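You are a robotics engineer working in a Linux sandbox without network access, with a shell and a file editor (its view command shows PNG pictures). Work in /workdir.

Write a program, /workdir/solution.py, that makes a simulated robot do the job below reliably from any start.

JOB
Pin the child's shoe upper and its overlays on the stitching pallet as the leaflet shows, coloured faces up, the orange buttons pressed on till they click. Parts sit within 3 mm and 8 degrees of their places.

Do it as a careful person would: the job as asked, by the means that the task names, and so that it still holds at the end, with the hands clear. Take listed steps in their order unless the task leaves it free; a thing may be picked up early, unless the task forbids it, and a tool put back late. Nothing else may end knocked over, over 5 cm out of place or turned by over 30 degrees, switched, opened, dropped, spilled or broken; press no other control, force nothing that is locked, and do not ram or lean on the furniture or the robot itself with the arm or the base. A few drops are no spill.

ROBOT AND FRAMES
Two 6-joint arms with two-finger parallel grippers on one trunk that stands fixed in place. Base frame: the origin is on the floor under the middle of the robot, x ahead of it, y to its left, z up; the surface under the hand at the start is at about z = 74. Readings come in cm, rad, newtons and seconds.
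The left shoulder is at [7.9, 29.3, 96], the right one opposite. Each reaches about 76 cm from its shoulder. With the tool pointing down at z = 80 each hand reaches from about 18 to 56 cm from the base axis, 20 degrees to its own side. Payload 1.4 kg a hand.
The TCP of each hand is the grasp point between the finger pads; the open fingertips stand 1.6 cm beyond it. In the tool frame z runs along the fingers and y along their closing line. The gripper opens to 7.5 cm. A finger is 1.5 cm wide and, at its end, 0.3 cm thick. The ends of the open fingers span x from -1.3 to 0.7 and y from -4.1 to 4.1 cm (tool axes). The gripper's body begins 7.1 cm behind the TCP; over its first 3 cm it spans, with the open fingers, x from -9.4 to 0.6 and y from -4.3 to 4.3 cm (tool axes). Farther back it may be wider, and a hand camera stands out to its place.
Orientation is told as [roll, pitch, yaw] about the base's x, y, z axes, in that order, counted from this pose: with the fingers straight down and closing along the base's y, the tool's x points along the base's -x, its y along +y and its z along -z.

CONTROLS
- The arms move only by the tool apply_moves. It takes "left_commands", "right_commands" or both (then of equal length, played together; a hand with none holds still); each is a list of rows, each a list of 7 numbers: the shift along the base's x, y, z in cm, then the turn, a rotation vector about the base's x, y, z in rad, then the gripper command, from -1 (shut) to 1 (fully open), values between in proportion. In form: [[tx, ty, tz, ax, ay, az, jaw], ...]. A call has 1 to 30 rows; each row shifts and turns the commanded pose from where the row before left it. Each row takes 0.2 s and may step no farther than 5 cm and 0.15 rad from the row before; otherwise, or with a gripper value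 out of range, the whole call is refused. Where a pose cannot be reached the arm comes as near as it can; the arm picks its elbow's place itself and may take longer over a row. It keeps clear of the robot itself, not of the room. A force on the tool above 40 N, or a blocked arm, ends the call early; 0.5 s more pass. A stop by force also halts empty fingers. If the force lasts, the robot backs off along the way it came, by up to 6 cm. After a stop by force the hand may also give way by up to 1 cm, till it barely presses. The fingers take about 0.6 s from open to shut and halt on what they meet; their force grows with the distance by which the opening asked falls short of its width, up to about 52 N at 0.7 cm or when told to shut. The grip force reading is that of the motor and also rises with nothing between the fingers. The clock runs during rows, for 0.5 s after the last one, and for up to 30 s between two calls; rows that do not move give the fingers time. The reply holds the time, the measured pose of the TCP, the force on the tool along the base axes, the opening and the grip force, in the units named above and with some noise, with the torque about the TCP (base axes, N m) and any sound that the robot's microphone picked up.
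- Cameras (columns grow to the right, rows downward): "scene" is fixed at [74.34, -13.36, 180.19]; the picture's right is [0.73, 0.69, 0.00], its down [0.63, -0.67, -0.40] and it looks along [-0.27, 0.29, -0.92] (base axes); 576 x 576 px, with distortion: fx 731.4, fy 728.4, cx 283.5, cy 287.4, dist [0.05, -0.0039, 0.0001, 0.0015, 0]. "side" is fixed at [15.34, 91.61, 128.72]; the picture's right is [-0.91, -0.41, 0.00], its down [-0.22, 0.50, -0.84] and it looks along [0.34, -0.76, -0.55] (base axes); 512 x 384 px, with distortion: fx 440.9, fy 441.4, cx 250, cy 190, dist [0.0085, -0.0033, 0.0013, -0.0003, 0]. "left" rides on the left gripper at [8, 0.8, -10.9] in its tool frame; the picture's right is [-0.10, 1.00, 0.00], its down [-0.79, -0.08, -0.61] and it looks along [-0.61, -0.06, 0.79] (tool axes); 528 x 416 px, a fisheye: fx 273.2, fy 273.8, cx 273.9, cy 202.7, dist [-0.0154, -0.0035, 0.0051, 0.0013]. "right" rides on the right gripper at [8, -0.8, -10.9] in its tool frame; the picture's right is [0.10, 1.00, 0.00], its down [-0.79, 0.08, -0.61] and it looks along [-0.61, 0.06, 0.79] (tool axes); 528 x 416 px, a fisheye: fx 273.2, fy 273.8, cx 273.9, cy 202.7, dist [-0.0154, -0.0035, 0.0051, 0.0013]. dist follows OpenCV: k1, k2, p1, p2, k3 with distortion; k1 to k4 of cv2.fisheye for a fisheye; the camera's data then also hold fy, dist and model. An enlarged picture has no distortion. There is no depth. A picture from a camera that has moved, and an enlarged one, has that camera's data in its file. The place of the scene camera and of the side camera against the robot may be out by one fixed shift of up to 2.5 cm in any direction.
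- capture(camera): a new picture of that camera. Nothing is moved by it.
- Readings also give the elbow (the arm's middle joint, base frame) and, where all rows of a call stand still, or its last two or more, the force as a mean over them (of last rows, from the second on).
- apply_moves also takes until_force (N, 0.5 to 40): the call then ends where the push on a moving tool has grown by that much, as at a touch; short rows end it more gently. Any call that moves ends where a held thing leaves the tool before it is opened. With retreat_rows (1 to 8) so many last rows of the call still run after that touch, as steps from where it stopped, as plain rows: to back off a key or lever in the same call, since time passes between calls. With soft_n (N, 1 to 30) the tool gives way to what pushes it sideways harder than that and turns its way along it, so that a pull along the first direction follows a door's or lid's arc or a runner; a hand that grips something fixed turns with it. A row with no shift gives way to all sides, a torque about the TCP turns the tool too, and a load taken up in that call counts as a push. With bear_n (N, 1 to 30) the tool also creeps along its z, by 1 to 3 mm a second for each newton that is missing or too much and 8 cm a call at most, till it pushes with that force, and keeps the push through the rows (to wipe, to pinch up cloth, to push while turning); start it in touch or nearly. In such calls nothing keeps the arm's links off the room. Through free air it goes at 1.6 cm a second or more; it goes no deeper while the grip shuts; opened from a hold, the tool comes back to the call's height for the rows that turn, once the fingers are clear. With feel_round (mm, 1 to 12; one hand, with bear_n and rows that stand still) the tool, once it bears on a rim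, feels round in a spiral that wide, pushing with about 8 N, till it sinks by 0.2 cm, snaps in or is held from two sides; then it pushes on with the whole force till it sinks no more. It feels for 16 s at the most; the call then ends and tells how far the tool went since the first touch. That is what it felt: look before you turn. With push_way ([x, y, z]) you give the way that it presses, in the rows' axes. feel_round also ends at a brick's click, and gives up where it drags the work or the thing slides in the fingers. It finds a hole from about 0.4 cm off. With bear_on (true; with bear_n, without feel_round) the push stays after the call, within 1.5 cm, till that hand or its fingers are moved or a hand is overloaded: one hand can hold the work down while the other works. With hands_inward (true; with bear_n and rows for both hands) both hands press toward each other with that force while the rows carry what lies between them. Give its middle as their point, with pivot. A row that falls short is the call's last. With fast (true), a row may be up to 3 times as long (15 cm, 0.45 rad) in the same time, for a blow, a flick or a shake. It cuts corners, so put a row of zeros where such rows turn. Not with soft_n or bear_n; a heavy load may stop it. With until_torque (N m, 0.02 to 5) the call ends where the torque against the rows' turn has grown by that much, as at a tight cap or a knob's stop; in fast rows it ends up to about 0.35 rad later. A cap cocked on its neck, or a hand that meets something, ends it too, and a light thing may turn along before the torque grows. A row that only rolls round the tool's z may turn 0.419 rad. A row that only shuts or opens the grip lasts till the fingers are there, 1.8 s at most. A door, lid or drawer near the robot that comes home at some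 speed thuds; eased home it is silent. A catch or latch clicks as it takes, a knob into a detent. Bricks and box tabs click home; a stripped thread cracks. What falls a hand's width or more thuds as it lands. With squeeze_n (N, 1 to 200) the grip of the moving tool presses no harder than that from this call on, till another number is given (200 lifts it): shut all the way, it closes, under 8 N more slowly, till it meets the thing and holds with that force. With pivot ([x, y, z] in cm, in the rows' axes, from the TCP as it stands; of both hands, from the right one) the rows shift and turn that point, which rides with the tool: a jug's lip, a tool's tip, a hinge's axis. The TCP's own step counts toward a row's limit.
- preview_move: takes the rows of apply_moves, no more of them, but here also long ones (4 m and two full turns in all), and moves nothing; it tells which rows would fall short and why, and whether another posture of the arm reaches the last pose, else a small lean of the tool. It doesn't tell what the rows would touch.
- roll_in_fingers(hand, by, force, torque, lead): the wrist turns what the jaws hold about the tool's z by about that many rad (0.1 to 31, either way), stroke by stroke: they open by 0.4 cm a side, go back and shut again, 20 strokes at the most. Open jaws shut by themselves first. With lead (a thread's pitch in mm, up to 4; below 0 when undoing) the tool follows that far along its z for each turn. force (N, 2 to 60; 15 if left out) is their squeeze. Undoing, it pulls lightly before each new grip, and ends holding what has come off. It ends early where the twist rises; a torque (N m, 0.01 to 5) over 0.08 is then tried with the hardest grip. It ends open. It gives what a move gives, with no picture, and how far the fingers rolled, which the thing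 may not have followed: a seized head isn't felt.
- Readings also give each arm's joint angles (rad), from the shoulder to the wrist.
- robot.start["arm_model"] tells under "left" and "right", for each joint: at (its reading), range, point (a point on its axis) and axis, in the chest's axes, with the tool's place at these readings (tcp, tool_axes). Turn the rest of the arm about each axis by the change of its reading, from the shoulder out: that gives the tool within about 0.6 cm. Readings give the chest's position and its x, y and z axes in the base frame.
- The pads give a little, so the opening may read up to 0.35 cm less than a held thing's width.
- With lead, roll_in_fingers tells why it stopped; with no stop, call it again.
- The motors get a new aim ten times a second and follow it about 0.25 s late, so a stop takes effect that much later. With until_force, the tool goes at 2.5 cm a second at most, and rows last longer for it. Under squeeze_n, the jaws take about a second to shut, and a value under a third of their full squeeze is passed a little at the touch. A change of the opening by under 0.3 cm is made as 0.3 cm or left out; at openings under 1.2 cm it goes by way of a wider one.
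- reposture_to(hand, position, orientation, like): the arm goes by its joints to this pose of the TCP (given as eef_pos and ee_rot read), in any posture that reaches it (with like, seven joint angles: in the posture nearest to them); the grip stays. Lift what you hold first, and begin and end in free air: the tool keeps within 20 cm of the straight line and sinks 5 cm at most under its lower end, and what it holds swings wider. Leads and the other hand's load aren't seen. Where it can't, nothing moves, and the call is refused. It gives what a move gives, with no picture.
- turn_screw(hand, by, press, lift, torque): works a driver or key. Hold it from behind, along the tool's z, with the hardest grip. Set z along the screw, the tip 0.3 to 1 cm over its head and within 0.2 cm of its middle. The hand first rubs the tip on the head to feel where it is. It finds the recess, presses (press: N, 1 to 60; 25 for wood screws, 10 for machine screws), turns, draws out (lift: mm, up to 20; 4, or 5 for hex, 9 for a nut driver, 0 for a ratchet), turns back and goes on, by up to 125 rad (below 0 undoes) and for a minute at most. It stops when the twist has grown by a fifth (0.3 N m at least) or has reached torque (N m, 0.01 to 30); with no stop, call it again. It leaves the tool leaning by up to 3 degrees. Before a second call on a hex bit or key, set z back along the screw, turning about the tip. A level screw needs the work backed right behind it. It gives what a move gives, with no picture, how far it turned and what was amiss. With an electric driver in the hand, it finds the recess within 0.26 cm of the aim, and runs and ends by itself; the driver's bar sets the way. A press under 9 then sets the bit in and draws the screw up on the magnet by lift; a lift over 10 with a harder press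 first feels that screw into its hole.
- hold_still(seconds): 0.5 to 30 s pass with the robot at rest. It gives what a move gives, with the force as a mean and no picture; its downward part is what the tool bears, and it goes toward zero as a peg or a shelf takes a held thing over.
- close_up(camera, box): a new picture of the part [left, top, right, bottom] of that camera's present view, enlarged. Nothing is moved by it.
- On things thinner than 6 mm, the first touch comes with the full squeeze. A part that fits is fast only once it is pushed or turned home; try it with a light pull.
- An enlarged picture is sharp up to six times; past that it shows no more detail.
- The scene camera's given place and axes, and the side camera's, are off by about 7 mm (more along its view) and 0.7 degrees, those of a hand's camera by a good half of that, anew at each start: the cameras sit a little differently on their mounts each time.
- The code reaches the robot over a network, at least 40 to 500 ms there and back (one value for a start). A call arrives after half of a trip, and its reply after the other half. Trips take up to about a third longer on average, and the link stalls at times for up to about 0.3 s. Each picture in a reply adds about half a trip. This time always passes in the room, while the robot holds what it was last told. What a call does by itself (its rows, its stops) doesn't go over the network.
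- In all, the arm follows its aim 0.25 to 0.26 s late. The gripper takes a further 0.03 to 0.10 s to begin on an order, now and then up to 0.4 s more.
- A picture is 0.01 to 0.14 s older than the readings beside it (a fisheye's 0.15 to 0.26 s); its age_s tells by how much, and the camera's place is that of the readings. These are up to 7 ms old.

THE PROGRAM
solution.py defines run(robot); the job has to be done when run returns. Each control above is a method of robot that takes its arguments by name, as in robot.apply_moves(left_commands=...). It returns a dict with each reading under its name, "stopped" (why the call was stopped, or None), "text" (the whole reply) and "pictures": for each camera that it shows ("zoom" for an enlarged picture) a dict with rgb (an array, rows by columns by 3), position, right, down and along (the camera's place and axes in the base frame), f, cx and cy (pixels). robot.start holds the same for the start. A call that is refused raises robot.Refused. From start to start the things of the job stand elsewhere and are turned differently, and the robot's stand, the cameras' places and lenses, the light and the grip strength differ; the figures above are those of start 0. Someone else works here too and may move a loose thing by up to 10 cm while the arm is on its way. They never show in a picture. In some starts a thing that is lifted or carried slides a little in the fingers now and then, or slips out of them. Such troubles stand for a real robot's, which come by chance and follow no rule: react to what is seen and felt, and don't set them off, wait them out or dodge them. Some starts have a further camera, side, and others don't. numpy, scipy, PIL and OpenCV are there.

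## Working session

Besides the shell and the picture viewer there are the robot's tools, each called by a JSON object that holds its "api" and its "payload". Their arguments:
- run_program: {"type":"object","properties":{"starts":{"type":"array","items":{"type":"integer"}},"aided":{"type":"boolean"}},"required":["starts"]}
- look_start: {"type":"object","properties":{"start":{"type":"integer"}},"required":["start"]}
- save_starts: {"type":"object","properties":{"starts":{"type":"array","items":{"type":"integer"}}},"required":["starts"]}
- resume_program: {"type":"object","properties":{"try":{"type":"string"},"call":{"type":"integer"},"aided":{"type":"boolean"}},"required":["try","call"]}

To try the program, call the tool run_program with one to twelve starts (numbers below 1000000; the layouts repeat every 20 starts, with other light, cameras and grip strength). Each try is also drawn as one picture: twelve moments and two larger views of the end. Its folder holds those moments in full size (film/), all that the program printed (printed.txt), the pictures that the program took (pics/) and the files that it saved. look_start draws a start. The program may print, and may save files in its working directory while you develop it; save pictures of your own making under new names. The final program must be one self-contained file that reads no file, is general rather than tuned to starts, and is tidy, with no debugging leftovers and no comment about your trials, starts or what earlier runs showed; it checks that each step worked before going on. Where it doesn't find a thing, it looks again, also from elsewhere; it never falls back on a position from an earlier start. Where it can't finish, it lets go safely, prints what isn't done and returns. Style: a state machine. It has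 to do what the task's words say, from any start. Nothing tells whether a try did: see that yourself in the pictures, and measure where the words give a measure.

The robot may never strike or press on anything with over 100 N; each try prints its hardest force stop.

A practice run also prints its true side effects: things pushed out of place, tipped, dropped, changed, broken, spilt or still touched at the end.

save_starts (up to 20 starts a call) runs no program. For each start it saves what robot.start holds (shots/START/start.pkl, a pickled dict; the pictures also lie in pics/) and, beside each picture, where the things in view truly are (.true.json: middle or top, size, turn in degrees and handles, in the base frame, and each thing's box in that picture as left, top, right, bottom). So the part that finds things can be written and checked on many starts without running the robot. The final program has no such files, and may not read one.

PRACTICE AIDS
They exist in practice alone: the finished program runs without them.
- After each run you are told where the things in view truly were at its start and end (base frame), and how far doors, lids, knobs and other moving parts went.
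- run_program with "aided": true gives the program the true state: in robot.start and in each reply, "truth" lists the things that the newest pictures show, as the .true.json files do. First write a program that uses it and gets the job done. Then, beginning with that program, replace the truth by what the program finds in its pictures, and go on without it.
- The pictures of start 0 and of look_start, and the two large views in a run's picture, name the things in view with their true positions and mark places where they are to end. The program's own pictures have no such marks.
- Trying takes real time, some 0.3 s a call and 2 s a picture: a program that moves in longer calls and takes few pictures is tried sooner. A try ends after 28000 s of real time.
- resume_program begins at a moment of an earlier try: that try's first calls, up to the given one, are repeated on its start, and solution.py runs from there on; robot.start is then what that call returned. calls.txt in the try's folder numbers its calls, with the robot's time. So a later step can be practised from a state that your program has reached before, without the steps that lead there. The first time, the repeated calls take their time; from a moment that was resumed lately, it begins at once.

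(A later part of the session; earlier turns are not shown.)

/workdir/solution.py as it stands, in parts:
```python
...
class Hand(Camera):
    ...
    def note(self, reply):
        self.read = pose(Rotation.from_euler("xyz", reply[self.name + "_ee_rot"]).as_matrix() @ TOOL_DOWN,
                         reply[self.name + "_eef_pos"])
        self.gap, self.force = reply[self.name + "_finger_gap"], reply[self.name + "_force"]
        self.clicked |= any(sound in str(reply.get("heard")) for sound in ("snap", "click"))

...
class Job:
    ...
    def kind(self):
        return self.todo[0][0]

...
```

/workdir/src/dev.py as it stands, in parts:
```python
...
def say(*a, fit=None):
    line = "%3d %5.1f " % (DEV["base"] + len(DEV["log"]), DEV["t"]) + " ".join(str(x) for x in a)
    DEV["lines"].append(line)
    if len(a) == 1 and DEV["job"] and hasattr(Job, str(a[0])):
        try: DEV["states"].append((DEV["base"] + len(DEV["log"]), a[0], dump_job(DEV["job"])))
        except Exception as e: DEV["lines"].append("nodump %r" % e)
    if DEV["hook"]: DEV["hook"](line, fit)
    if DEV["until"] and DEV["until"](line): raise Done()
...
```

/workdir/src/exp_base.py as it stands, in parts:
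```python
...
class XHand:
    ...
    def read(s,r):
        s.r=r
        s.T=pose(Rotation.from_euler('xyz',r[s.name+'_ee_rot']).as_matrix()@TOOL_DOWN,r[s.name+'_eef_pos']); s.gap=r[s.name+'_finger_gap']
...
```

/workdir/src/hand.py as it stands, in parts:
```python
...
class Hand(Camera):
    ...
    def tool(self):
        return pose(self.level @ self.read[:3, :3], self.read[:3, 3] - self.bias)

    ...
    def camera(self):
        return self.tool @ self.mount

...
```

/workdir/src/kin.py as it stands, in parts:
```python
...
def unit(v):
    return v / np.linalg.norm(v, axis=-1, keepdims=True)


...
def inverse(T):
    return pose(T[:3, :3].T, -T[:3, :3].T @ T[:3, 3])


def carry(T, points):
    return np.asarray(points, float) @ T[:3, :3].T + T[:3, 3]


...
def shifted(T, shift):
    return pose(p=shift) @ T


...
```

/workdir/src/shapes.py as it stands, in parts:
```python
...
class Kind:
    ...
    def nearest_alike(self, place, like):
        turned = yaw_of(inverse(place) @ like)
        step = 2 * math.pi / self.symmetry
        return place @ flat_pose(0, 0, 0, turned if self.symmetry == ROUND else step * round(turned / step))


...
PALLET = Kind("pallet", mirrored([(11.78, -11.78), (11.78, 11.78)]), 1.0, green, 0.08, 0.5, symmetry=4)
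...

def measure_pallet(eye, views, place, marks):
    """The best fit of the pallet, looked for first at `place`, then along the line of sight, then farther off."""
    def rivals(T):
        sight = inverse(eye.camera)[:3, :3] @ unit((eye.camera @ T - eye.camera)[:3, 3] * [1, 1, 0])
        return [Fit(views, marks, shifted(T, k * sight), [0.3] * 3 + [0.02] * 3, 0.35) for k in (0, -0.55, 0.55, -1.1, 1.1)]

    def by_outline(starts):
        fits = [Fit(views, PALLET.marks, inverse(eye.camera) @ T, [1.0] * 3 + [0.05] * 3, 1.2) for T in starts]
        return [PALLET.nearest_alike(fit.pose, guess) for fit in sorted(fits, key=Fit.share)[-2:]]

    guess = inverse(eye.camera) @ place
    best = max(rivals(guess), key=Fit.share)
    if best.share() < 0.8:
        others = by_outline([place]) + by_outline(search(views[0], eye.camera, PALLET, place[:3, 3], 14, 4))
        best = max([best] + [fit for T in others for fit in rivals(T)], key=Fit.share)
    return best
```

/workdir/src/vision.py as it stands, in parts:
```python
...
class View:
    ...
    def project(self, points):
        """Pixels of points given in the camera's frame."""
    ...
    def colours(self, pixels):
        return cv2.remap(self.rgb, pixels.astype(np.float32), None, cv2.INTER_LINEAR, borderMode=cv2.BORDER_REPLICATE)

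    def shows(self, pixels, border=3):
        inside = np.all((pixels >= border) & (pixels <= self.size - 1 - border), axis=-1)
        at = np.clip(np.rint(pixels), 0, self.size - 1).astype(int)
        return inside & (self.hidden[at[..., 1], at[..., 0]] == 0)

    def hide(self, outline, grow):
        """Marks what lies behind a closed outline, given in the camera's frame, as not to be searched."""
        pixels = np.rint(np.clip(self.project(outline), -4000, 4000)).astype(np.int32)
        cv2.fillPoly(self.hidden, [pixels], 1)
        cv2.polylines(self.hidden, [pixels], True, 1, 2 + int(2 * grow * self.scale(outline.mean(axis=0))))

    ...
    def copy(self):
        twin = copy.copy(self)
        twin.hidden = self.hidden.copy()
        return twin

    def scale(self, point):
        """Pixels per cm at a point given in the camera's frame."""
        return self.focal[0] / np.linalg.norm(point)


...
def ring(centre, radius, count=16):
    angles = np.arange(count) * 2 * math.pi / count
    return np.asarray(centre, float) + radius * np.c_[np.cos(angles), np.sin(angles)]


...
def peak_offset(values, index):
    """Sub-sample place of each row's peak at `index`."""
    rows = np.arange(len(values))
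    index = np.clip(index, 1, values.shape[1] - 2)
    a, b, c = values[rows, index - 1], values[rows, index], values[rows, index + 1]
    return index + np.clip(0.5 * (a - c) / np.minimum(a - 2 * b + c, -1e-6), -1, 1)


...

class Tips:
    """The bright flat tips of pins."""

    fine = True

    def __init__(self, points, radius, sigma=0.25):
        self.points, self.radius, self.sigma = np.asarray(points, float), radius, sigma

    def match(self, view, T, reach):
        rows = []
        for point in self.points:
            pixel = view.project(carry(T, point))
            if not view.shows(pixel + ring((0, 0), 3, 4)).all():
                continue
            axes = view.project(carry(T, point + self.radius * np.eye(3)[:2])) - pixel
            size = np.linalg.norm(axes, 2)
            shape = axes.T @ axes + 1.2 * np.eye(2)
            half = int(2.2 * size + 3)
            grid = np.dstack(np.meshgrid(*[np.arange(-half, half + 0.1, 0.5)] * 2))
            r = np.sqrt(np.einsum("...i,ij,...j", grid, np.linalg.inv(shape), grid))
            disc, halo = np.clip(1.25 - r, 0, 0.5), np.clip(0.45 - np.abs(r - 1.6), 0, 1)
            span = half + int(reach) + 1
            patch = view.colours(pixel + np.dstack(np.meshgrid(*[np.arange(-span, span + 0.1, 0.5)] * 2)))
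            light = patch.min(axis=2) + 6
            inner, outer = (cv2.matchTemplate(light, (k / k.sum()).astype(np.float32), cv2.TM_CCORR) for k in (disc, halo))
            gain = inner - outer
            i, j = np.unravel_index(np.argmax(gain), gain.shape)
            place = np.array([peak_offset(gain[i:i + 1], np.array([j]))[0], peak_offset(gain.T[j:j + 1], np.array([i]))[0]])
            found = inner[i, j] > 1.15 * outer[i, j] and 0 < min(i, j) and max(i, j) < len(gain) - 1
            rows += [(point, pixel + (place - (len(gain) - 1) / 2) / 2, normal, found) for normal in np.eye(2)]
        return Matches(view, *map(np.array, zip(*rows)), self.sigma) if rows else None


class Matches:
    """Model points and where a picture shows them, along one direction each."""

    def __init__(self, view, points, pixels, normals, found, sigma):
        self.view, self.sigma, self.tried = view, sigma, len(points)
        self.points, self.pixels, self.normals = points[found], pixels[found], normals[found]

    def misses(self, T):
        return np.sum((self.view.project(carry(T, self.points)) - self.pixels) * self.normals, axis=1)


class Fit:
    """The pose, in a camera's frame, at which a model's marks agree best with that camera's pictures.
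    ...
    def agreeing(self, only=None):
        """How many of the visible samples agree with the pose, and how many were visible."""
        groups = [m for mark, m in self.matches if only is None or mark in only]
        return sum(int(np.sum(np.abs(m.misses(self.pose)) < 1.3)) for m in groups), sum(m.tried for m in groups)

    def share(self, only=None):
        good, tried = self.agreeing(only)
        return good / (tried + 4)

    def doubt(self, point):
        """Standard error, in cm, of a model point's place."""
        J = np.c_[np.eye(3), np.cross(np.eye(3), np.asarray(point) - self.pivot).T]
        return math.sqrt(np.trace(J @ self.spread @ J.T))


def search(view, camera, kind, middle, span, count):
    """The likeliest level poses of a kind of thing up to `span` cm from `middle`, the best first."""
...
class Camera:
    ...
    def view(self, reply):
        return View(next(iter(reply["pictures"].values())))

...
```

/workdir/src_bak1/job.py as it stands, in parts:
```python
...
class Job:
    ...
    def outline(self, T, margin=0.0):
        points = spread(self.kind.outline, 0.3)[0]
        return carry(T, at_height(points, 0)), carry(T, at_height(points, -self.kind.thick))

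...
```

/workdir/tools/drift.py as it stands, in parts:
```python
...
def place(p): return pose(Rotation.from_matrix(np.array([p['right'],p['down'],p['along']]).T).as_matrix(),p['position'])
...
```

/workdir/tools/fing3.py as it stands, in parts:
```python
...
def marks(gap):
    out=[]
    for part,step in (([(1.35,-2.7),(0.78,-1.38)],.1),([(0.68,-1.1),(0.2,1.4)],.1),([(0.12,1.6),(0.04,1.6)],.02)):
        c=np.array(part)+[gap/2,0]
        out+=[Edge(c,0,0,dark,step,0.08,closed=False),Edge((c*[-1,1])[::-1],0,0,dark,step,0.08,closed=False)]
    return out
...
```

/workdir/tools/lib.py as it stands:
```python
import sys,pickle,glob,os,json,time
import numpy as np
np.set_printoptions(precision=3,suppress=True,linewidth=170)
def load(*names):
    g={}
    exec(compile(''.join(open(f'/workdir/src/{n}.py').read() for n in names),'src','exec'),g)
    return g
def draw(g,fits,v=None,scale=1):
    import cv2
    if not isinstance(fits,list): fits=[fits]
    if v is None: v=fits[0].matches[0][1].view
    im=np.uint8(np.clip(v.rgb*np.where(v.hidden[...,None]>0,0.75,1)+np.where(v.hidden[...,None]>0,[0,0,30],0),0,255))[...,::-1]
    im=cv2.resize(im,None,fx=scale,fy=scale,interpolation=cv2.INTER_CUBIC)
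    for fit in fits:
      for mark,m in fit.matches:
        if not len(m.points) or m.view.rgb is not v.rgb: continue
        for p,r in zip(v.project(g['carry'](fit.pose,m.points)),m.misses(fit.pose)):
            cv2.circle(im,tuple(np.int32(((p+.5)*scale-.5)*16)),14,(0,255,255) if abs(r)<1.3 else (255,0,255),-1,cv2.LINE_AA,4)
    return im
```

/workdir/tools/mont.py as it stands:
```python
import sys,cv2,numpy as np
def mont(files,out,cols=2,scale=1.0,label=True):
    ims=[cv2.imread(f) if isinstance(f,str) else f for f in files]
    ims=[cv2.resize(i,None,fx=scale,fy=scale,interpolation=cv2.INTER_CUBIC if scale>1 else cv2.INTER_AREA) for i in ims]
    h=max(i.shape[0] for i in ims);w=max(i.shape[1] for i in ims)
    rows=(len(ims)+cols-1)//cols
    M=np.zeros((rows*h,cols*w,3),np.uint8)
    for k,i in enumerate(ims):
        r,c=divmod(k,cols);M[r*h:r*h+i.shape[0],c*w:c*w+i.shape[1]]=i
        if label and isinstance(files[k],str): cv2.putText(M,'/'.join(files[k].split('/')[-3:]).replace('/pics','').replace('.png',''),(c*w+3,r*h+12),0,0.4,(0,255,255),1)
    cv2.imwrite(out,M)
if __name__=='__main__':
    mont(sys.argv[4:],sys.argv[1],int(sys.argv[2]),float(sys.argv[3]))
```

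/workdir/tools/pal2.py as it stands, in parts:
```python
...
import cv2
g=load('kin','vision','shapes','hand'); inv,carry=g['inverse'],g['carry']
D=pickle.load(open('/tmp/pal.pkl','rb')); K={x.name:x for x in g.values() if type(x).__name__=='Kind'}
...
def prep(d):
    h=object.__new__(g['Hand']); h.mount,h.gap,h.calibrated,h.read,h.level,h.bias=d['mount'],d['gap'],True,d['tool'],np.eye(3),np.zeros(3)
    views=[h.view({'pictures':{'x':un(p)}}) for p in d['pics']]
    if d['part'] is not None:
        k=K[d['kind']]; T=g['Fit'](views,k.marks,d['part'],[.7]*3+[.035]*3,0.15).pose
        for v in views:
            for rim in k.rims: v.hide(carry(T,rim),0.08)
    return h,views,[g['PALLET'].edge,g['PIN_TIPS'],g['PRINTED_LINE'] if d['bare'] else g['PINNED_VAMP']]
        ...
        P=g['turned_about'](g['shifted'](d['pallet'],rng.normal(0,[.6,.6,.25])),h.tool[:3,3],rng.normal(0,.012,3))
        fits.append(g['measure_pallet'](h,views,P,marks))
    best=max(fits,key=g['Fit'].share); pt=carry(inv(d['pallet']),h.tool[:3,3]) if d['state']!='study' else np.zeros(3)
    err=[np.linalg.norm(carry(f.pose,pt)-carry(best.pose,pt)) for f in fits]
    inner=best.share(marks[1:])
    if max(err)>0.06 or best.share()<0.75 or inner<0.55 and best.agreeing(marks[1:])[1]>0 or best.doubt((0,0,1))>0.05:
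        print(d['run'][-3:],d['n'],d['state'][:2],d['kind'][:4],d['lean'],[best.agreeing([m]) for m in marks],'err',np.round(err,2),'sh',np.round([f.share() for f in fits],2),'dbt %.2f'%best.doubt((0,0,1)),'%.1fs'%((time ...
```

View /tmp/m.png

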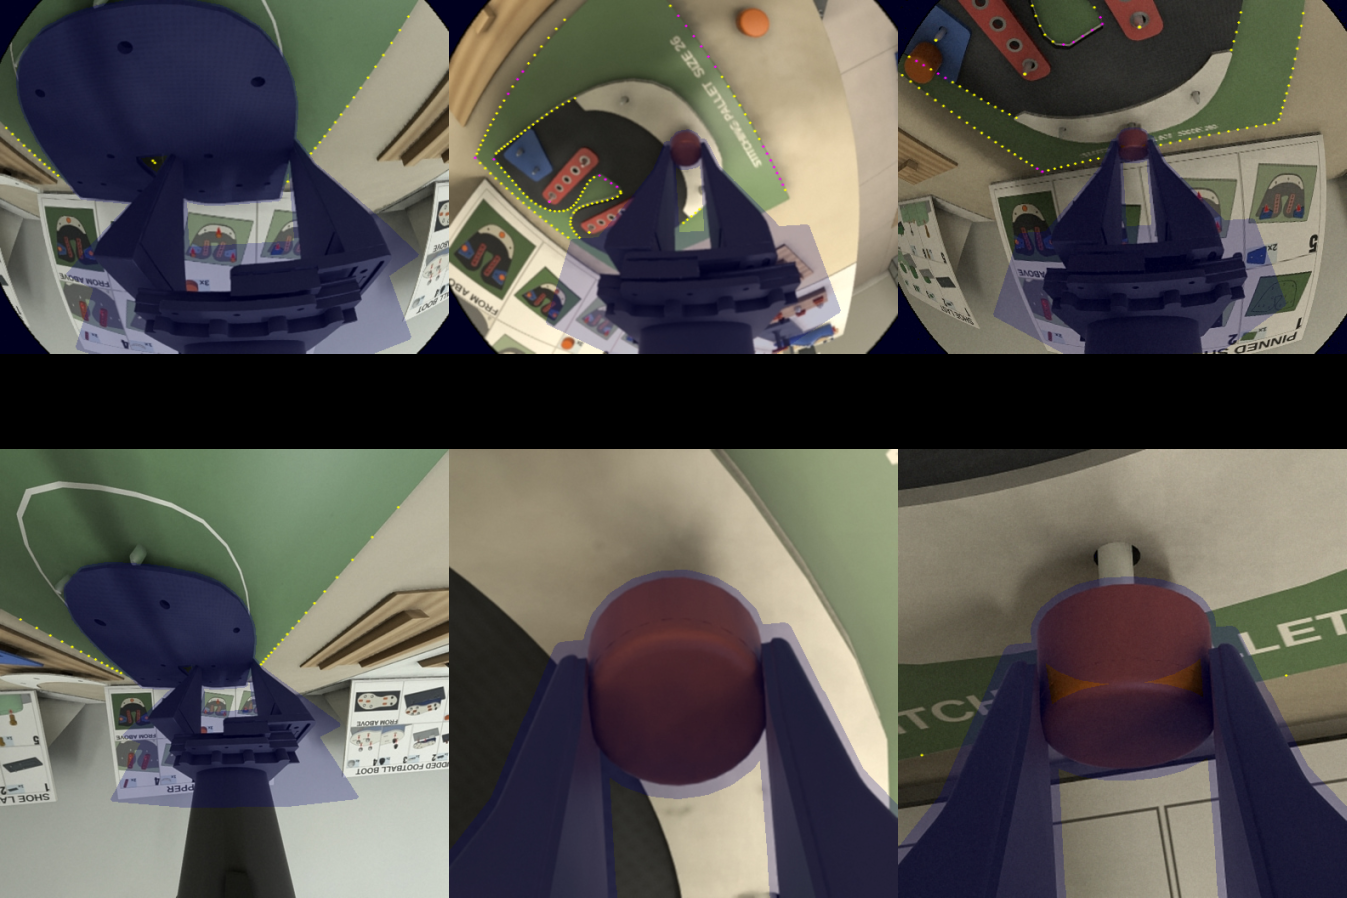

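```bash
cd /workdir && python3 - <<'EOF'
p='/workdir/src/shapes.py'; s=open(p).read()
s=s[:s.index('\n\ndef measure_pallet')]
s+='''

def measure_pallet(eye, views, place, marks):
    """The pallet's fit, or None: it is looked for at `place`, then along the line of sight, then by its outline.

    `marks` begin with the outline.
    """
    guess = inverse(eye.camera) @ place
    near = np.clip(carry(inverse(place), eye.tool[:3, 3]) * [1, 1, 0], -8, 8)
    sight = unit((carry(place, near) - eye.camera[:3, 3]) * [1, 1, 0]) @ eye.camera[:3, :3]

    def along_sight(starts, shifts):
        return [Fit(views, marks, shifted(T, k * sight), [0.3] * 3 + [0.02] * 3, 0.35, near) for T in starts for k in shifts]

    def by_outline(starts):
        fits = [Fit(views, marks[:1], inverse(eye.camera) @ T, [1.0] * 3 + [0.05] * 3, 1.2) for T in starts]
        return [PALLET.nearest_alike(fit.pose, guess) for fit in sorted(fits, key=Fit.share)[-2:]]

    def sound(fit, least):
        inner, visible = fit.agreeing(marks[1:])
        return fit.share(marks[:1]) > least + 0.2 and inner >= least * (visible - 6) and fit.doubt(near) < 0.045

    best = max(along_sight([guess], (0, -0.55, 0.55, -1.1, 1.1)), key=Fit.merit)
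    if not sound(best, 0.55):
        best = max([best] + along_sight([guess] + by_outline([place]), np.arange(-3, 3.1, 0.6)), key=Fit.merit)
    if not sound(best, 0.4):
        found = by_outline(search(views[0], eye.camera, PALLET, place[:3, 3], 14, 4))
        best = max([best] + along_sight(found, (0, -0.55, 0.55)), key=Fit.merit)
    say(" pallet", (eye.camera @ best.pose)[:3, 3], [best.agreeing([m]) for m in marks], "doubt %.3f" % best.doubt(near), sound(best, 0.35), fit=best)
    return best if sound(best, 0.35) else None
'''
open(p,'w').write(s)
p='/workdir/src/vision.py'; s=open(p).read()
s=s.replace('''    def doubt(self, point):''','''    def merit(self):
        good, tried = self.agreeing()
        return good - 0.4 * tried

    def doubt(self, point):''')
open(p,'w').write(s)
p='/workdir/tools/pal2.py'; s=open(p).read()
s=s.replace("inv,carry=g['inverse'],g['carry']","inv,carry=g['inverse'],g['carry']; LAST=[0]; g['say']=lambda *a,fit=None: LAST.__setitem__(0,fit)")
s=s.replace("fits.append(g['measure_pallet'](h,views,P,marks))","ok=g['measure_pallet'](h,views,P,marks); fits.append(LAST[0]); fits[-1].ok=int(bool(ok))")
s=s.replace("key=g['Fit'].share)","key=g['Fit'].merit)")
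s=s.replace("if max(err)>0.06 or best.share()<0.75 or inner<0.55 and best.agreeing(marks[1:])[1]>0 or best.doubt((0,0,1))>0.05:","if max(err)>0.06 or not all(f.ok for f in fits):")
s=s.replace("'sh',np.round([f.share() for f in fits],2)","'ok',[f.ok for f in fits]")
open(p,'w').write(s)
EOF
(OMP_NUM_THREADS=1 python3 tools/pal2.py 0 2 > /tmp/p0.txt & OMP_NUM_THREADS=1 python3 tools/pal2.py 1 2 > /tmp/p1.txt; wait); sort /tmp/p0.txt /tmp/p1.txt | tr -s ' '
```

```text
101 195 re eyes 36 [(63, 63), (12, 22), (94, 116)] err [0. 0.01 0. 0.06] ok [1, 1, 1, 1] dbt 0.02 1.5s
101 702 al butt 36 [(46, 52), (2, 12), (60, 84)] err [0. 0.28 0. 0.28] ok [1, 1, 1, 1] dbt 0.02 1.3s
103 12 st vamp None [(31, 32), (0, 14), (118, 132)] err [0.67 0.68 0.69 0. ] ok [0, 0, 0, 0] dbt 0.06 2.6s
111 14 st vamp None [(24, 30), (0, 6), (69, 79)] err [0.67 0.71 0. 0.81] ok [0, 0, 0, 0] dbt 0.15 1.4s
111 22 st vamp None [(23, 31), (1, 4), (61, 67)] err [0.75 0.91 0. 0.8 ] ok [0, 0, 0, 0] dbt 0.17 1.4s
111 30 st vamp None [(30, 31), (0, 0), (42, 42)] err [0.64 0.3 0.88 0. ] ok [0, 0, 0, 0] dbt 0.21 1.0s
111 38 st vamp None [(26, 31), (0, 0), (41, 41)] err [0.95 0.07 0.92 0. ] ok [0, 0, 0, 0] dbt 0.22 1.1s
111 47 st vamp None [(29, 33), (0, 0), (37, 37)] err [0. 0.41 0.47 0.33] ok [0, 0, 0, 0] dbt 0.24 1.1s
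111 55 st vamp None [(26, 30), (0, 0), (30, 30)] err [0.8 0. 0.14 0.11] ok [0, 0, 0, 0] dbt 0.26 1.1s
111 65 st vamp None [(24, 28), (0, 0), (22, 22)] err [0.69 0.5 0. 0.03] ok [0, 0, 0, 0] dbt 0.29 0.9s
115 532 al eyes 36 [(58, 61), (7, 18), (88, 103)] err [0.11 0. 0.07 0.11] ok [1, 1, 1, 1] dbt 0.02 1.3s
115 56 al vamp 20 [(72, 73), (0, 0), (0, 0)] err [0. 0.06 0.15 0.37] ok [0, 0, 0, 0] dbt 0.17 2.1s
116 188 al toe 36 [(107, 118), (9, 30), (75, 103)] err [0.2 0.2 0. 0.14] ok [1, 1, 1, 1] dbt 0.01 2.3s
```

```bash
cd /workdir && cat > /tmp/v.py <<'EOF'
import sys; sys.path.insert(0,'/workdir/tools')
from pal2 import *
from mont import mont
ims=[]
for run,n in (('116',188),('115',532),('101',702),('112',808)):
    d=[d for d in D if d['run'].endswith(run) and d['n']==n][0]
    h,views,marks=prep(d); f=g['measure_pallet'](h,views,d['pallet'],marks); row=[]
    for v in views:
        for p in g['PIN_TIPS'].points:
            c=v.project(carry(f.pose,p))
            if not v.shows(c,10): continue
            r=0.9*v.scale(carry(f.pose,p)); S=96
            M=np.float32([[S/2/r,0,S/2-c[0]*S/2/r],[0,S/2/r,S/2-c[1]*S/2/r]])
            im=np.uint8(np.clip(cv2.warpAffine(v.rgb,M,(S,S),flags=cv2.INTER_CUBIC)*1.3,0,255))[...,::-1].copy()
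            cv2.circle(im,(48,48),1,(0,255,255),-1)
            for mk,m in f.matches:
                if mk is g['PIN_TIPS'] and m.view is v:
                    for P,px in zip(m.points,m.pixels):
                        if np.allclose(P,p): cv2.circle(im,tuple(np.int32(M@np.r_[px,1])),1,(255,0,255),-1)
            row.append(im)
    row=(row+[np.zeros((96,96,3),np.uint8)]*14)[:14]; ims.append(np.hstack(row))
cv2.imwrite('/tmp/m.png',np.vstack(ims))
EOF
python3 /tmp/v.py
```

```text
(no output)
```

View /tmp/m.png

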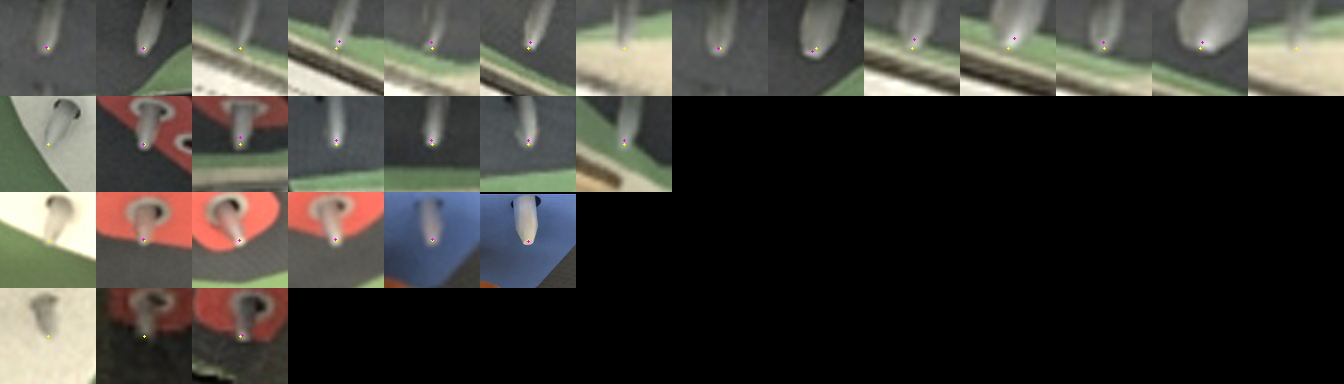

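```bash
cd /workdir && cat > tools/bias7.py <<'EOF'
# held part relative to the re-measured pallet against the truth, with the present src
from lib import *
import cv2,collections
D=pickle.load(open('/tmp/held.pkl','rb'))
un=lambda p: dict(p,rgb=cv2.imdecode(p['rgb'],1)[...,::-1].copy())
g=load('kin','vision','shapes','hand'); inv,carry=g['inverse'],g['carry']; LAST=[0]; g['say']=lambda *a,fit=None: LAST.__setitem__(0,fit)
K={x.name:x for x in g.values() if type(x).__name__=='Kind'}; E=collections.defaultdict(list); rng=np.random.default_rng(0)
for d in D:
    k=K[d['kind']]; h=object.__new__(g['Hand']); h.mount,h.gap,h.calibrated,h.level,h.bias=d['mount'],d['gap'],True,np.eye(3),np.zeros(3); h.read=inv(d['pallet'])@inv(h.mount)
    views=[h.view({'pictures':{'x':un(p)}}) for p in d['pics']]
    f=g['Fit'](views,k.marks,inv(h.mount)@d['held'],[0.7,0.7,0.7,0.035,0.035,0.1],0.1)
    for v in views:
        for rim in k.rims: v.hide(carry(f.pose,rim),0.08)
    marks=[g['PALLET'].edge,g['PIN_TIPS'],g['PRINTED_LINE'] if k.name=='vamp' else g['PINNED_VAMP']]
    g['measure_pallet'](h,views,g['pose'](p=rng.normal(0,.15,3)),marks); p=LAST[0]
    T=inv(p.pose)@f.pose; c=carry(T,[*(k.outline.min(0)+k.outline.max(0))/2,-k.thick/2]); e=c-d['truth']
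    ray=g['unit'](c-inv(p.pose)[:3,3]); u=g['unit'](ray[:2])
    E[k.name,d['lean']>=28].append([e[:2]@u,e[1]*u[0]-e[0]*u[1],e[2],*p.agreeing([g['PIN_TIPS']])])
for key,v in sorted(E.items()):
    v=np.array(v); print(key,len(v),'along side z',np.median(v[:,:3],0).round(2),'sd',v[:,:3].std(0).round(2),'tips %d/%d'%tuple(v[:,3:].sum(0)))
EOF
python3 tools/bias7.py; python3 - <<'EOF'
p='/workdir/src/vision.py'; s=open(p).read()
a=s.index('class Tips:'); b=s.index('class Matches:')
s=s[:a]+'''class Tips:
    """The flat tips of upright pins: a bright spot tells where a pin is sideways, its far rim where it ends."""

    fine = True

    def __init__(self, points, radius, sigma=0.35):
        self.points, self.radius, self.sigma = np.asarray(points, float), radius, sigma

    def bright_spot(self, view, pixel, axes, reach):
        half = int(2.2 * np.linalg.norm(axes, 2) + 3)
        grid = np.dstack(np.meshgrid(*[np.arange(-half, half + 0.1, 0.5)] * 2))
        r = np.sqrt(np.einsum("...i,ij,...j", grid, np.linalg.inv(axes.T @ axes + 1.2 * np.eye(2)), grid))
        disc, halo = np.clip(1.25 - r, 0, 0.5), np.clip(0.45 - np.abs(r - 1.6), 0, 1)
        span = half + int(reach) + 2
        light = view.colours(pixel + np.dstack(np.meshgrid(*[np.arange(-span, span + 0.1, 0.5)] * 2))).min(axis=2) + 6
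        inner, outer = (cv2.matchTemplate(light, (k / k.sum()).astype(np.float32), cv2.TM_CCORR) for k in (disc, halo))
        gain = inner - outer
        i, j = np.unravel_index(np.argmax(gain), gain.shape)
        place = np.array([peak_offset(gain[i:i + 1], np.array([j]))[0], peak_offset(gain.T[j:j + 1], np.array([i]))[0]])
        found = inner[i, j] > 1.15 * outer[i, j] and 0 < min(i, j) and max(i, j) < len(gain) - 1
        return pixel + (place - (len(gain) - 1) / 2) / 2, found

    def match(self, view, T, reach):
        rows = []
        for point in self.points:
            rim = point + self.radius * unit((point - inverse(T)[:3, 3]) * [1, 1, 0])
            pixel, *near = view.project(carry(T, point + self.radius * np.vstack([np.zeros(3), np.eye(3)])))
            if not view.shows(pixel + ring((0, 0), 3, 4)).all():
                continue
            axes, along = np.array(near[:2]) - pixel, unit(near[2] - pixel)
            spot, found = self.bright_spot(view, pixel, axes, reach)
            steps = np.arange(-3, 2 * np.linalg.norm(axes, 2) + 4, 0.5)
            fall = -gaussian_filter1d(view.colours((spot + np.outer(steps, along))[None]).min(axis=2), 1.2, axis=1, order=1)
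            end = spot + along * (steps[0] + peak_offset(fall, np.argmax(fall, axis=1))[0] / 2)
            rows += [(point, spot, along[::-1] * [1, -1], found), (rim, end, along, found)]
        return Matches(view, *map(np.array, zip(*rows)), self.sigma) if rows else None


'''+s[b:]
open(p,'w').write(s)
EOF
echo; python3 tools/bias7.py
```

```text
('button', False) 10 along side z [-0.    0.01 -0.04] sd [0.04 0.11 0.06] tips 70/118
('button', True) 9 along side z [ 0.01  0.06 -0.01] sd [0.12 0.09 0.03] tips 68/120
('eyestay', False) 6 along side z [-0.04  0.03  0.08] sd [0.03 0.04 0.03] tips 88/106
('eyestay', True) 8 along side z [-0.01 -0.01  0.02] sd [0.06 0.04 0.04] tips 77/140
('side panel', False) 4 along side z [0.   0.03 0.05] sd [0.05 0.04 0.04] tips 45/46
('side panel', True) 8 along side z [ 0.02  0.04 -0.01] sd [0.07 0.09 0.04] tips 88/96
('toe cap', False) 2 along side z [ 0.04 -0.07  0.07] sd [0.03 0.02 0.03] tips 43/48
('toe cap', True) 10 along side z [-0.1   0.    0.04] sd [0.06 0.04 0.07] tips 185/248
('vamp', False) 8 along side z [ 0.01 -0.    0.02] sd [0.03 0.04 0.02] tips 0/0

('button', False) 10 along side z [ 0.    0.02 -0.05] sd [0.03 0.11 0.12] tips 76/118
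('button', True) 9 along side z [-0.05  0.04 -0.  ] sd [0.11 0.09 0.03] tips 71/120
('eyestay', False) 6 along side z [-0.05  0.03  0.08] sd [0.03 0.05 0.03] tips 90/106
('eyestay', True) 8 along side z [-0.04 -0.03  0.01] sd [0.05 0.05 0.04] tips 80/140
('side panel', False) 4 along side z [-0.03  0.03  0.03] sd [0.06 0.04 0.03] tips 46/46
('side panel', True) 8 along side z [ 0.02  0.03 -0.02] sd [0.08 0.1  0.04] tips 84/96
('toe cap', False) 2 along side z [ 0.02 -0.06  0.06] sd [0.03 0.02 0.03] tips 48/48
('toe cap', True) 10 along side z [-0.1   0.02  0.02] sd [0.06 0.05 0.04] tips 190/246
('vamp', False) 8 along side z [ 0.01 -0.    0.02] sd [0.03 0.04 0.02] tips 0/0
```

```bash
cd /workdir && (OMP_NUM_THREADS=1 python3 tools/pal2.py 0 2 > /tmp/p0.txt & OMP_NUM_THREADS=1 python3 tools/pal2.py 1 2 > /tmp/p1.txt; wait); sort /tmp/p0.txt /tmp/p1.txt | tr -s ' ' | grep -v " st "; cat tools/plan3.py; cat tools/build.sh
```

```text
101 195 re eyes 36 [(64, 64), (15, 22), (96, 115)] err [0. 0.08 0.06 0.08] ok [1, 1, 1, 1] dbt 0.02 3.8s
101 241 al eyes 36 [(60, 61), (10, 18), (87, 100)] err [0. 0.04 0.04 0.07] ok [1, 1, 1, 1] dbt 0.02 1.6s
101 534 re side 20 [(57, 57), (10, 14), (91, 101)] err [0.08 0. 0.12 0.08] ok [1, 1, 1, 1] dbt 0.02 1.3s
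101 575 al butt 0 [(50, 66), (10, 12), (64, 101)] err [0. 0.05 0.05 0.09] ok [1, 1, 1, 1] dbt 0.02 6.7s
101 702 al butt 36 [(44, 51), (3, 12), (61, 84)] err [0. 0.13 0.01 0.13] ok [1, 1, 1, 1] dbt 0.04 3.0s
111 277 re eyes 20 [(64, 64), (10, 14), (99, 105)] err [0. 0.04 0.04 0.07] ok [1, 1, 1, 1] dbt 0.02 1.2s
115 480 al eyes 36 [(51, 57), (9, 18), (92, 104)] err [0. 0.05 0.07 0.01] ok [1, 1, 1, 1] dbt 0.02 1.6s
115 56 al vamp 20 [(72, 73), (0, 0), (0, 0)] err [0. 0.06 0.15 0.37] ok [0, 0, 0, 0] dbt 0.17 2.5s
from plan1 import *
def awk(kind,holds,B,spots):
    S=np.array(spots); m=B.room(carry_all(S,kind.rims[0]))
    return np.array([np.where(B.room(carry_all(S,h.fingers))>0.4,0,NEVER) for h in holds])+0.6/np.clip(m,0.25,2)
for s in map(int,sys.argv[1:]):
    r=R(); r.start=pickle.load(open(f'shots/{s}/start.pkl','rb')); tr=json.load(open(f'shots/{s}/pics/000_scene.true.json'))['things']
    hands=[Hand(r,k) for k in('left','right')]
    th=[(names[t['name']],true_pose(t)) for t in tr if t['name'] in names]
    pal=[p for k,p in th if k is PALLET][0]
    # bare map from truth boxes
    B=BareTable.__new__(BareTable); v=View(r.start['pictures']['scene'])
    grid=B.CORNER+B.PITCH*np.dstack(np.indices(B.SHAPE)); free=np.ones(B.SHAPE,np.uint8)
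    edge={0:30,1:34.5,2:29.5,3:33.5,4:28,5:22,6:22,7:27,8:29,9:22,10:29.5,11:33,12:29,13:33,14:23,15:29,16:33,17:34,18:26,19:31}[s]
    free[grid[...,0]<edge]=0
    for t in tr:
        if t['foot_top_z'][0]>77 or t['foot_top_z'][1]<74.05: continue
        q=(grid-t['centre'][:2])@turn([0,0,np.radians(t['yaw'])])[:2,:2]
        sz=np.array(t['size'][:2])/2*(0.75 if t['name']=='mesh vamp' else 1)+0.7
        free[np.all(np.abs(q)<sz,axis=-1)]=0
    B.map=cv2.distanceTransform(np.pad(free,1),cv2.DIST_L2,5)[1:-1,1:-1]*B.PITCH
    out=[]; t0=time.time()
    for kind,seats in STAGES:
        H=holds_of(hands,kind); src=[p for k,p in th if k is kind]; seats=list(seats)
        n=0
        while src and n<7:
            n+=1
            m=cheapest_move(kind,H,src,seats,pal)
            if m.cost>9:
                if kind is VAMP:
                    spots=np.array([turned_about(src[0],src[0][:3,3],(0,0,a)) for a in np.radians(np.arange(10,360,10))]); A=0
                else:
                    spots=B.spots(kind,74+kind.thick,(pal[0,3]-8,pal[1,3]/2),24); A=awk(kind,H,B,spots) if len(spots) else 0
                m=cheapest_move(kind,H,src,seats,pal,spots,A)
            out.append('%s:%s%d/%.0f'%(kind.name[:2],m.hold.hand.name[0],m.hold.lean,m.cost)+('' if m.seat is not None else '>(%.0f,%.0f)'%tuple(m.goal[:2,3])))
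            src=[p for p in src if p is not m.place]
            if m.cost>=NEVER: break
            if m.seat is None: src.append(m.goal)
            else: seats=[q for q in seats if q is not m.seat]
    print(s,' '.join(out),'%.0fs'%(time.time()-t0),flush=True)
#!/bin/bash
cd /workdir; cat src/kin.py src/vision.py src/shapes.py src/hand.py src/plan.py src/job.py src/dev.py "$@" > solution.py; python3 -m py_compile solution.py && python3 -c "exec(open('solution.py').read())"
```

```bash
cd /workdir && cat > /tmp/a.py <<'EOF'
import sys; sys.path.insert(0,'/workdir/tools')
from lib import *
for run in sys.argv[1:]:
    g={}; exec(compile(open(f'runs/{run}/solution.py').read(),'solution.py','exec'),g)
    st,log=pickle.load(open(f'runs/{run}/rec.pkl','rb')); states=pickle.load(open(f'runs/{run}/states.pkl','rb'))
    class R: start={}
    inv,carry=g['inverse'],g['carry']
    for (n0,a,b0),(n1,b,b1),(n2,c,b2) in zip(states,states[1:],states[2:]):
        if a!='pinch': continue
        j=g['load_job'](b0,R)
        if j.place[2,3]>75.3 or j.kind.name=='button': continue
        h=j.hand; before=h.tool.copy(); f0=h.force; h.note(log[n0][2]); after=h.tool
        yaw=g['levelled'](j.place@j.hold.tool@inv(g['pose'](g['TOOL_DOWN'])))[:3,:3]
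        d=yaw.T@(carry(after,g['FINGER_CORNER'])-carry(before,g['FINGER_CORNER']))
        tr=lambda n:[t for t in (log[n][2].get('truth') or []) if t['name']==j.kind.name]
        print(run[-3:],n0,j.kind.name[:4],j.hold.lean,'w',j.hold.width,'gap',h.gap,'f',f0,'->',h.force,'hand slid (fwd,side,z)',d.round(2),b)
EOF
python3 /tmp/a.py 011_start{112,101,102,111,115,116} | tr -s ' '
```

```text
112 168 toe 28 w 3.15 gap 2.51 f [-2.4, 1.0, 4.1] -> [-3.0, 0.3, 6.7] hand slid (fwd,side,z) [ 0.05 -0.24 -0.01] let_go
112 194 toe 28 w 2.65 gap 0.64 f [-2.6, 2.6, 5.0] -> [2.3, -4.0, -0.7] hand slid (fwd,side,z) [-0.11 -0.69 0.65] let_go
112 218 toe 36 w 3.15 gap 2.53 f [-3.8, 2.5, 7.7] -> [-1.2, 0.7, 5.4] hand slid (fwd,side,z) [ 0.54 -0.45 0.02] let_go
112 243 toe 20 w 2.65 gap 2.34 f [-4.5, 3.1, 8.6] -> [-1.1, 0.5, 7.6] hand slid (fwd,side,z) [ 0.05 -0.11 -0.01] let_go
112 273 toe 20 w 2.1 gap 1.74 f [-3.8, 3.4, 6.9] -> [-3.0, 2.7, 8.7] hand slid (fwd,side,z) [-0.02 0.45 -0.09] let_go
112 299 toe 28 w 3.15 gap 2.66 f [-5.1, 5.4, 11.2] -> [-3.2, 1.2, 9.3] hand slid (fwd,side,z) [ 0.29 -0.33 0.05] let_go
112 326 toe 28 w 2.1 gap 1.58 f [-3.0, 3.3, 8.4] -> [-2.0, 1.0, 8.6] hand slid (fwd,side,z) [ 0.36 -0.55 0. ] let_go
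112 352 toe 28 w 2.65 gap 2.06 f [-3.6, 3.5, 9.0] -> [-2.1, 1.6, 7.4] hand slid (fwd,side,z) [ 0.25 0.59 -0.11] let_go
112 382 toe 36 w 2.65 gap 2.1 f [-7.5, 4.6, 14.1] -> [-3.1, 1.4, 10.3] hand slid (fwd,side,z) [ 1.01 -0.18 -0.05] let_go
112 412 toe 20 w 1.9 gap 1.55 f [-4.7, 4.2, 11.5] -> [-2.6, 2.5, 11.6] hand slid (fwd,side,z) [ 0.12 -0.06 -0.02] let_go
112 445 toe 36 w 3.15 gap 2.98 f [-8.0, 7.3, 15.1] -> [-7.0, 4.7, 14.4] hand slid (fwd,side,z) [ 0.24 -0.12 -0.01] check_grip
112 593 eyes 20 w 1.8 gap 1.71 f [-0.4, 0.2, 0.7] -> [-1.1, 1.8, 0.9] hand slid (fwd,side,z) [ 0.04 0.1 -0.03] check_grip
112 720 side 10 w 4.2 gap 4.11 f [-1.0, 0.5, 0.9] -> [0.8, -0.3, 1.1] hand slid (fwd,side,z) [ 0.07 0.05 -0.15] check_grip
101 426 side 20 w 4.2 gap 4.09 f [0.0, 0.6, 1.9] -> [-0.5, 0.9, 1.9] hand slid (fwd,side,z) [ 0.03 -0.04 0. ] check_grip
102 252 toe 20 w 3.17 gap 3.08 f [-0.9, 2.2, 3.2] -> [-5.6, 9.5, 3.6] hand slid (fwd,side,z) [ 0.37 0.07 -0.02] check_grip
102 404 eyes 28 w 1.8 gap 0.0 f [-3.3, 1.6, 14.2] -> [-4.8, 3.0, 11.4] hand slid (fwd,side,z) [ 0.6 0.36 -0.04] let_go
102 439 eyes 36 w 1.8 gap 0.0 f [-1.3, 0.9, 9.7] -> [-1.7, 2.3, 10.6] hand slid (fwd,side,z) [ 0.39 0.12 -0.02] let_go
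102 557 eyes 10 w 1.8 gap 1.72 f [-1.9, 3.0, 7.9] -> [-0.1, -1.3, 7.7] hand slid (fwd,side,z) [ 0.08 -0.05 -0.01] check_grip
111 174 toe 20 w 3.17 gap 3.08 f [-5.1, 0.4, 11.1] -> [3.0, -2.1, 6.4] hand slid (fwd,side,z) [ 0.19 -0.92 -0.01] check_grip
115 598 side 20 w 4.2 gap 4.1 f [-4.5, 2.1, 7.6] -> [-1.9, 0.1, 7.2] hand slid (fwd,side,z) [0.06 0.16 0.01] check_grip
115 683 side 28 w 4.2 gap 4.1 f [-3.1, 2.1, 6.2] -> [-6.6, 3.7, 8.2] hand slid (fwd,side,z) [0.02 0.07 0. ] check_grip
116 821 eyes 20 w 1.8 gap 1.72 f [-2.5, 1.4, 4.6] -> [0.2, 0.4, 4.7] hand slid (fwd,side,z) [-0.02 -0.33 -0.04] check_grip
116 913 side 28 w 4.2 gap 4.12 f [-2.5, 1.0, 6.2] -> [-0.7, -0.7, 5.5] hand slid (fwd,side,z) [0.12 0.18 0. ] check_grip
116 1022 side 28 w 4.2 gap 4.12 f [-2.0, 1.9, 6.1] -> [-1.3, 2.4, 6.2] hand slid (fwd,side,z) [ 0.24 0.14 -0.03] check_grip
```

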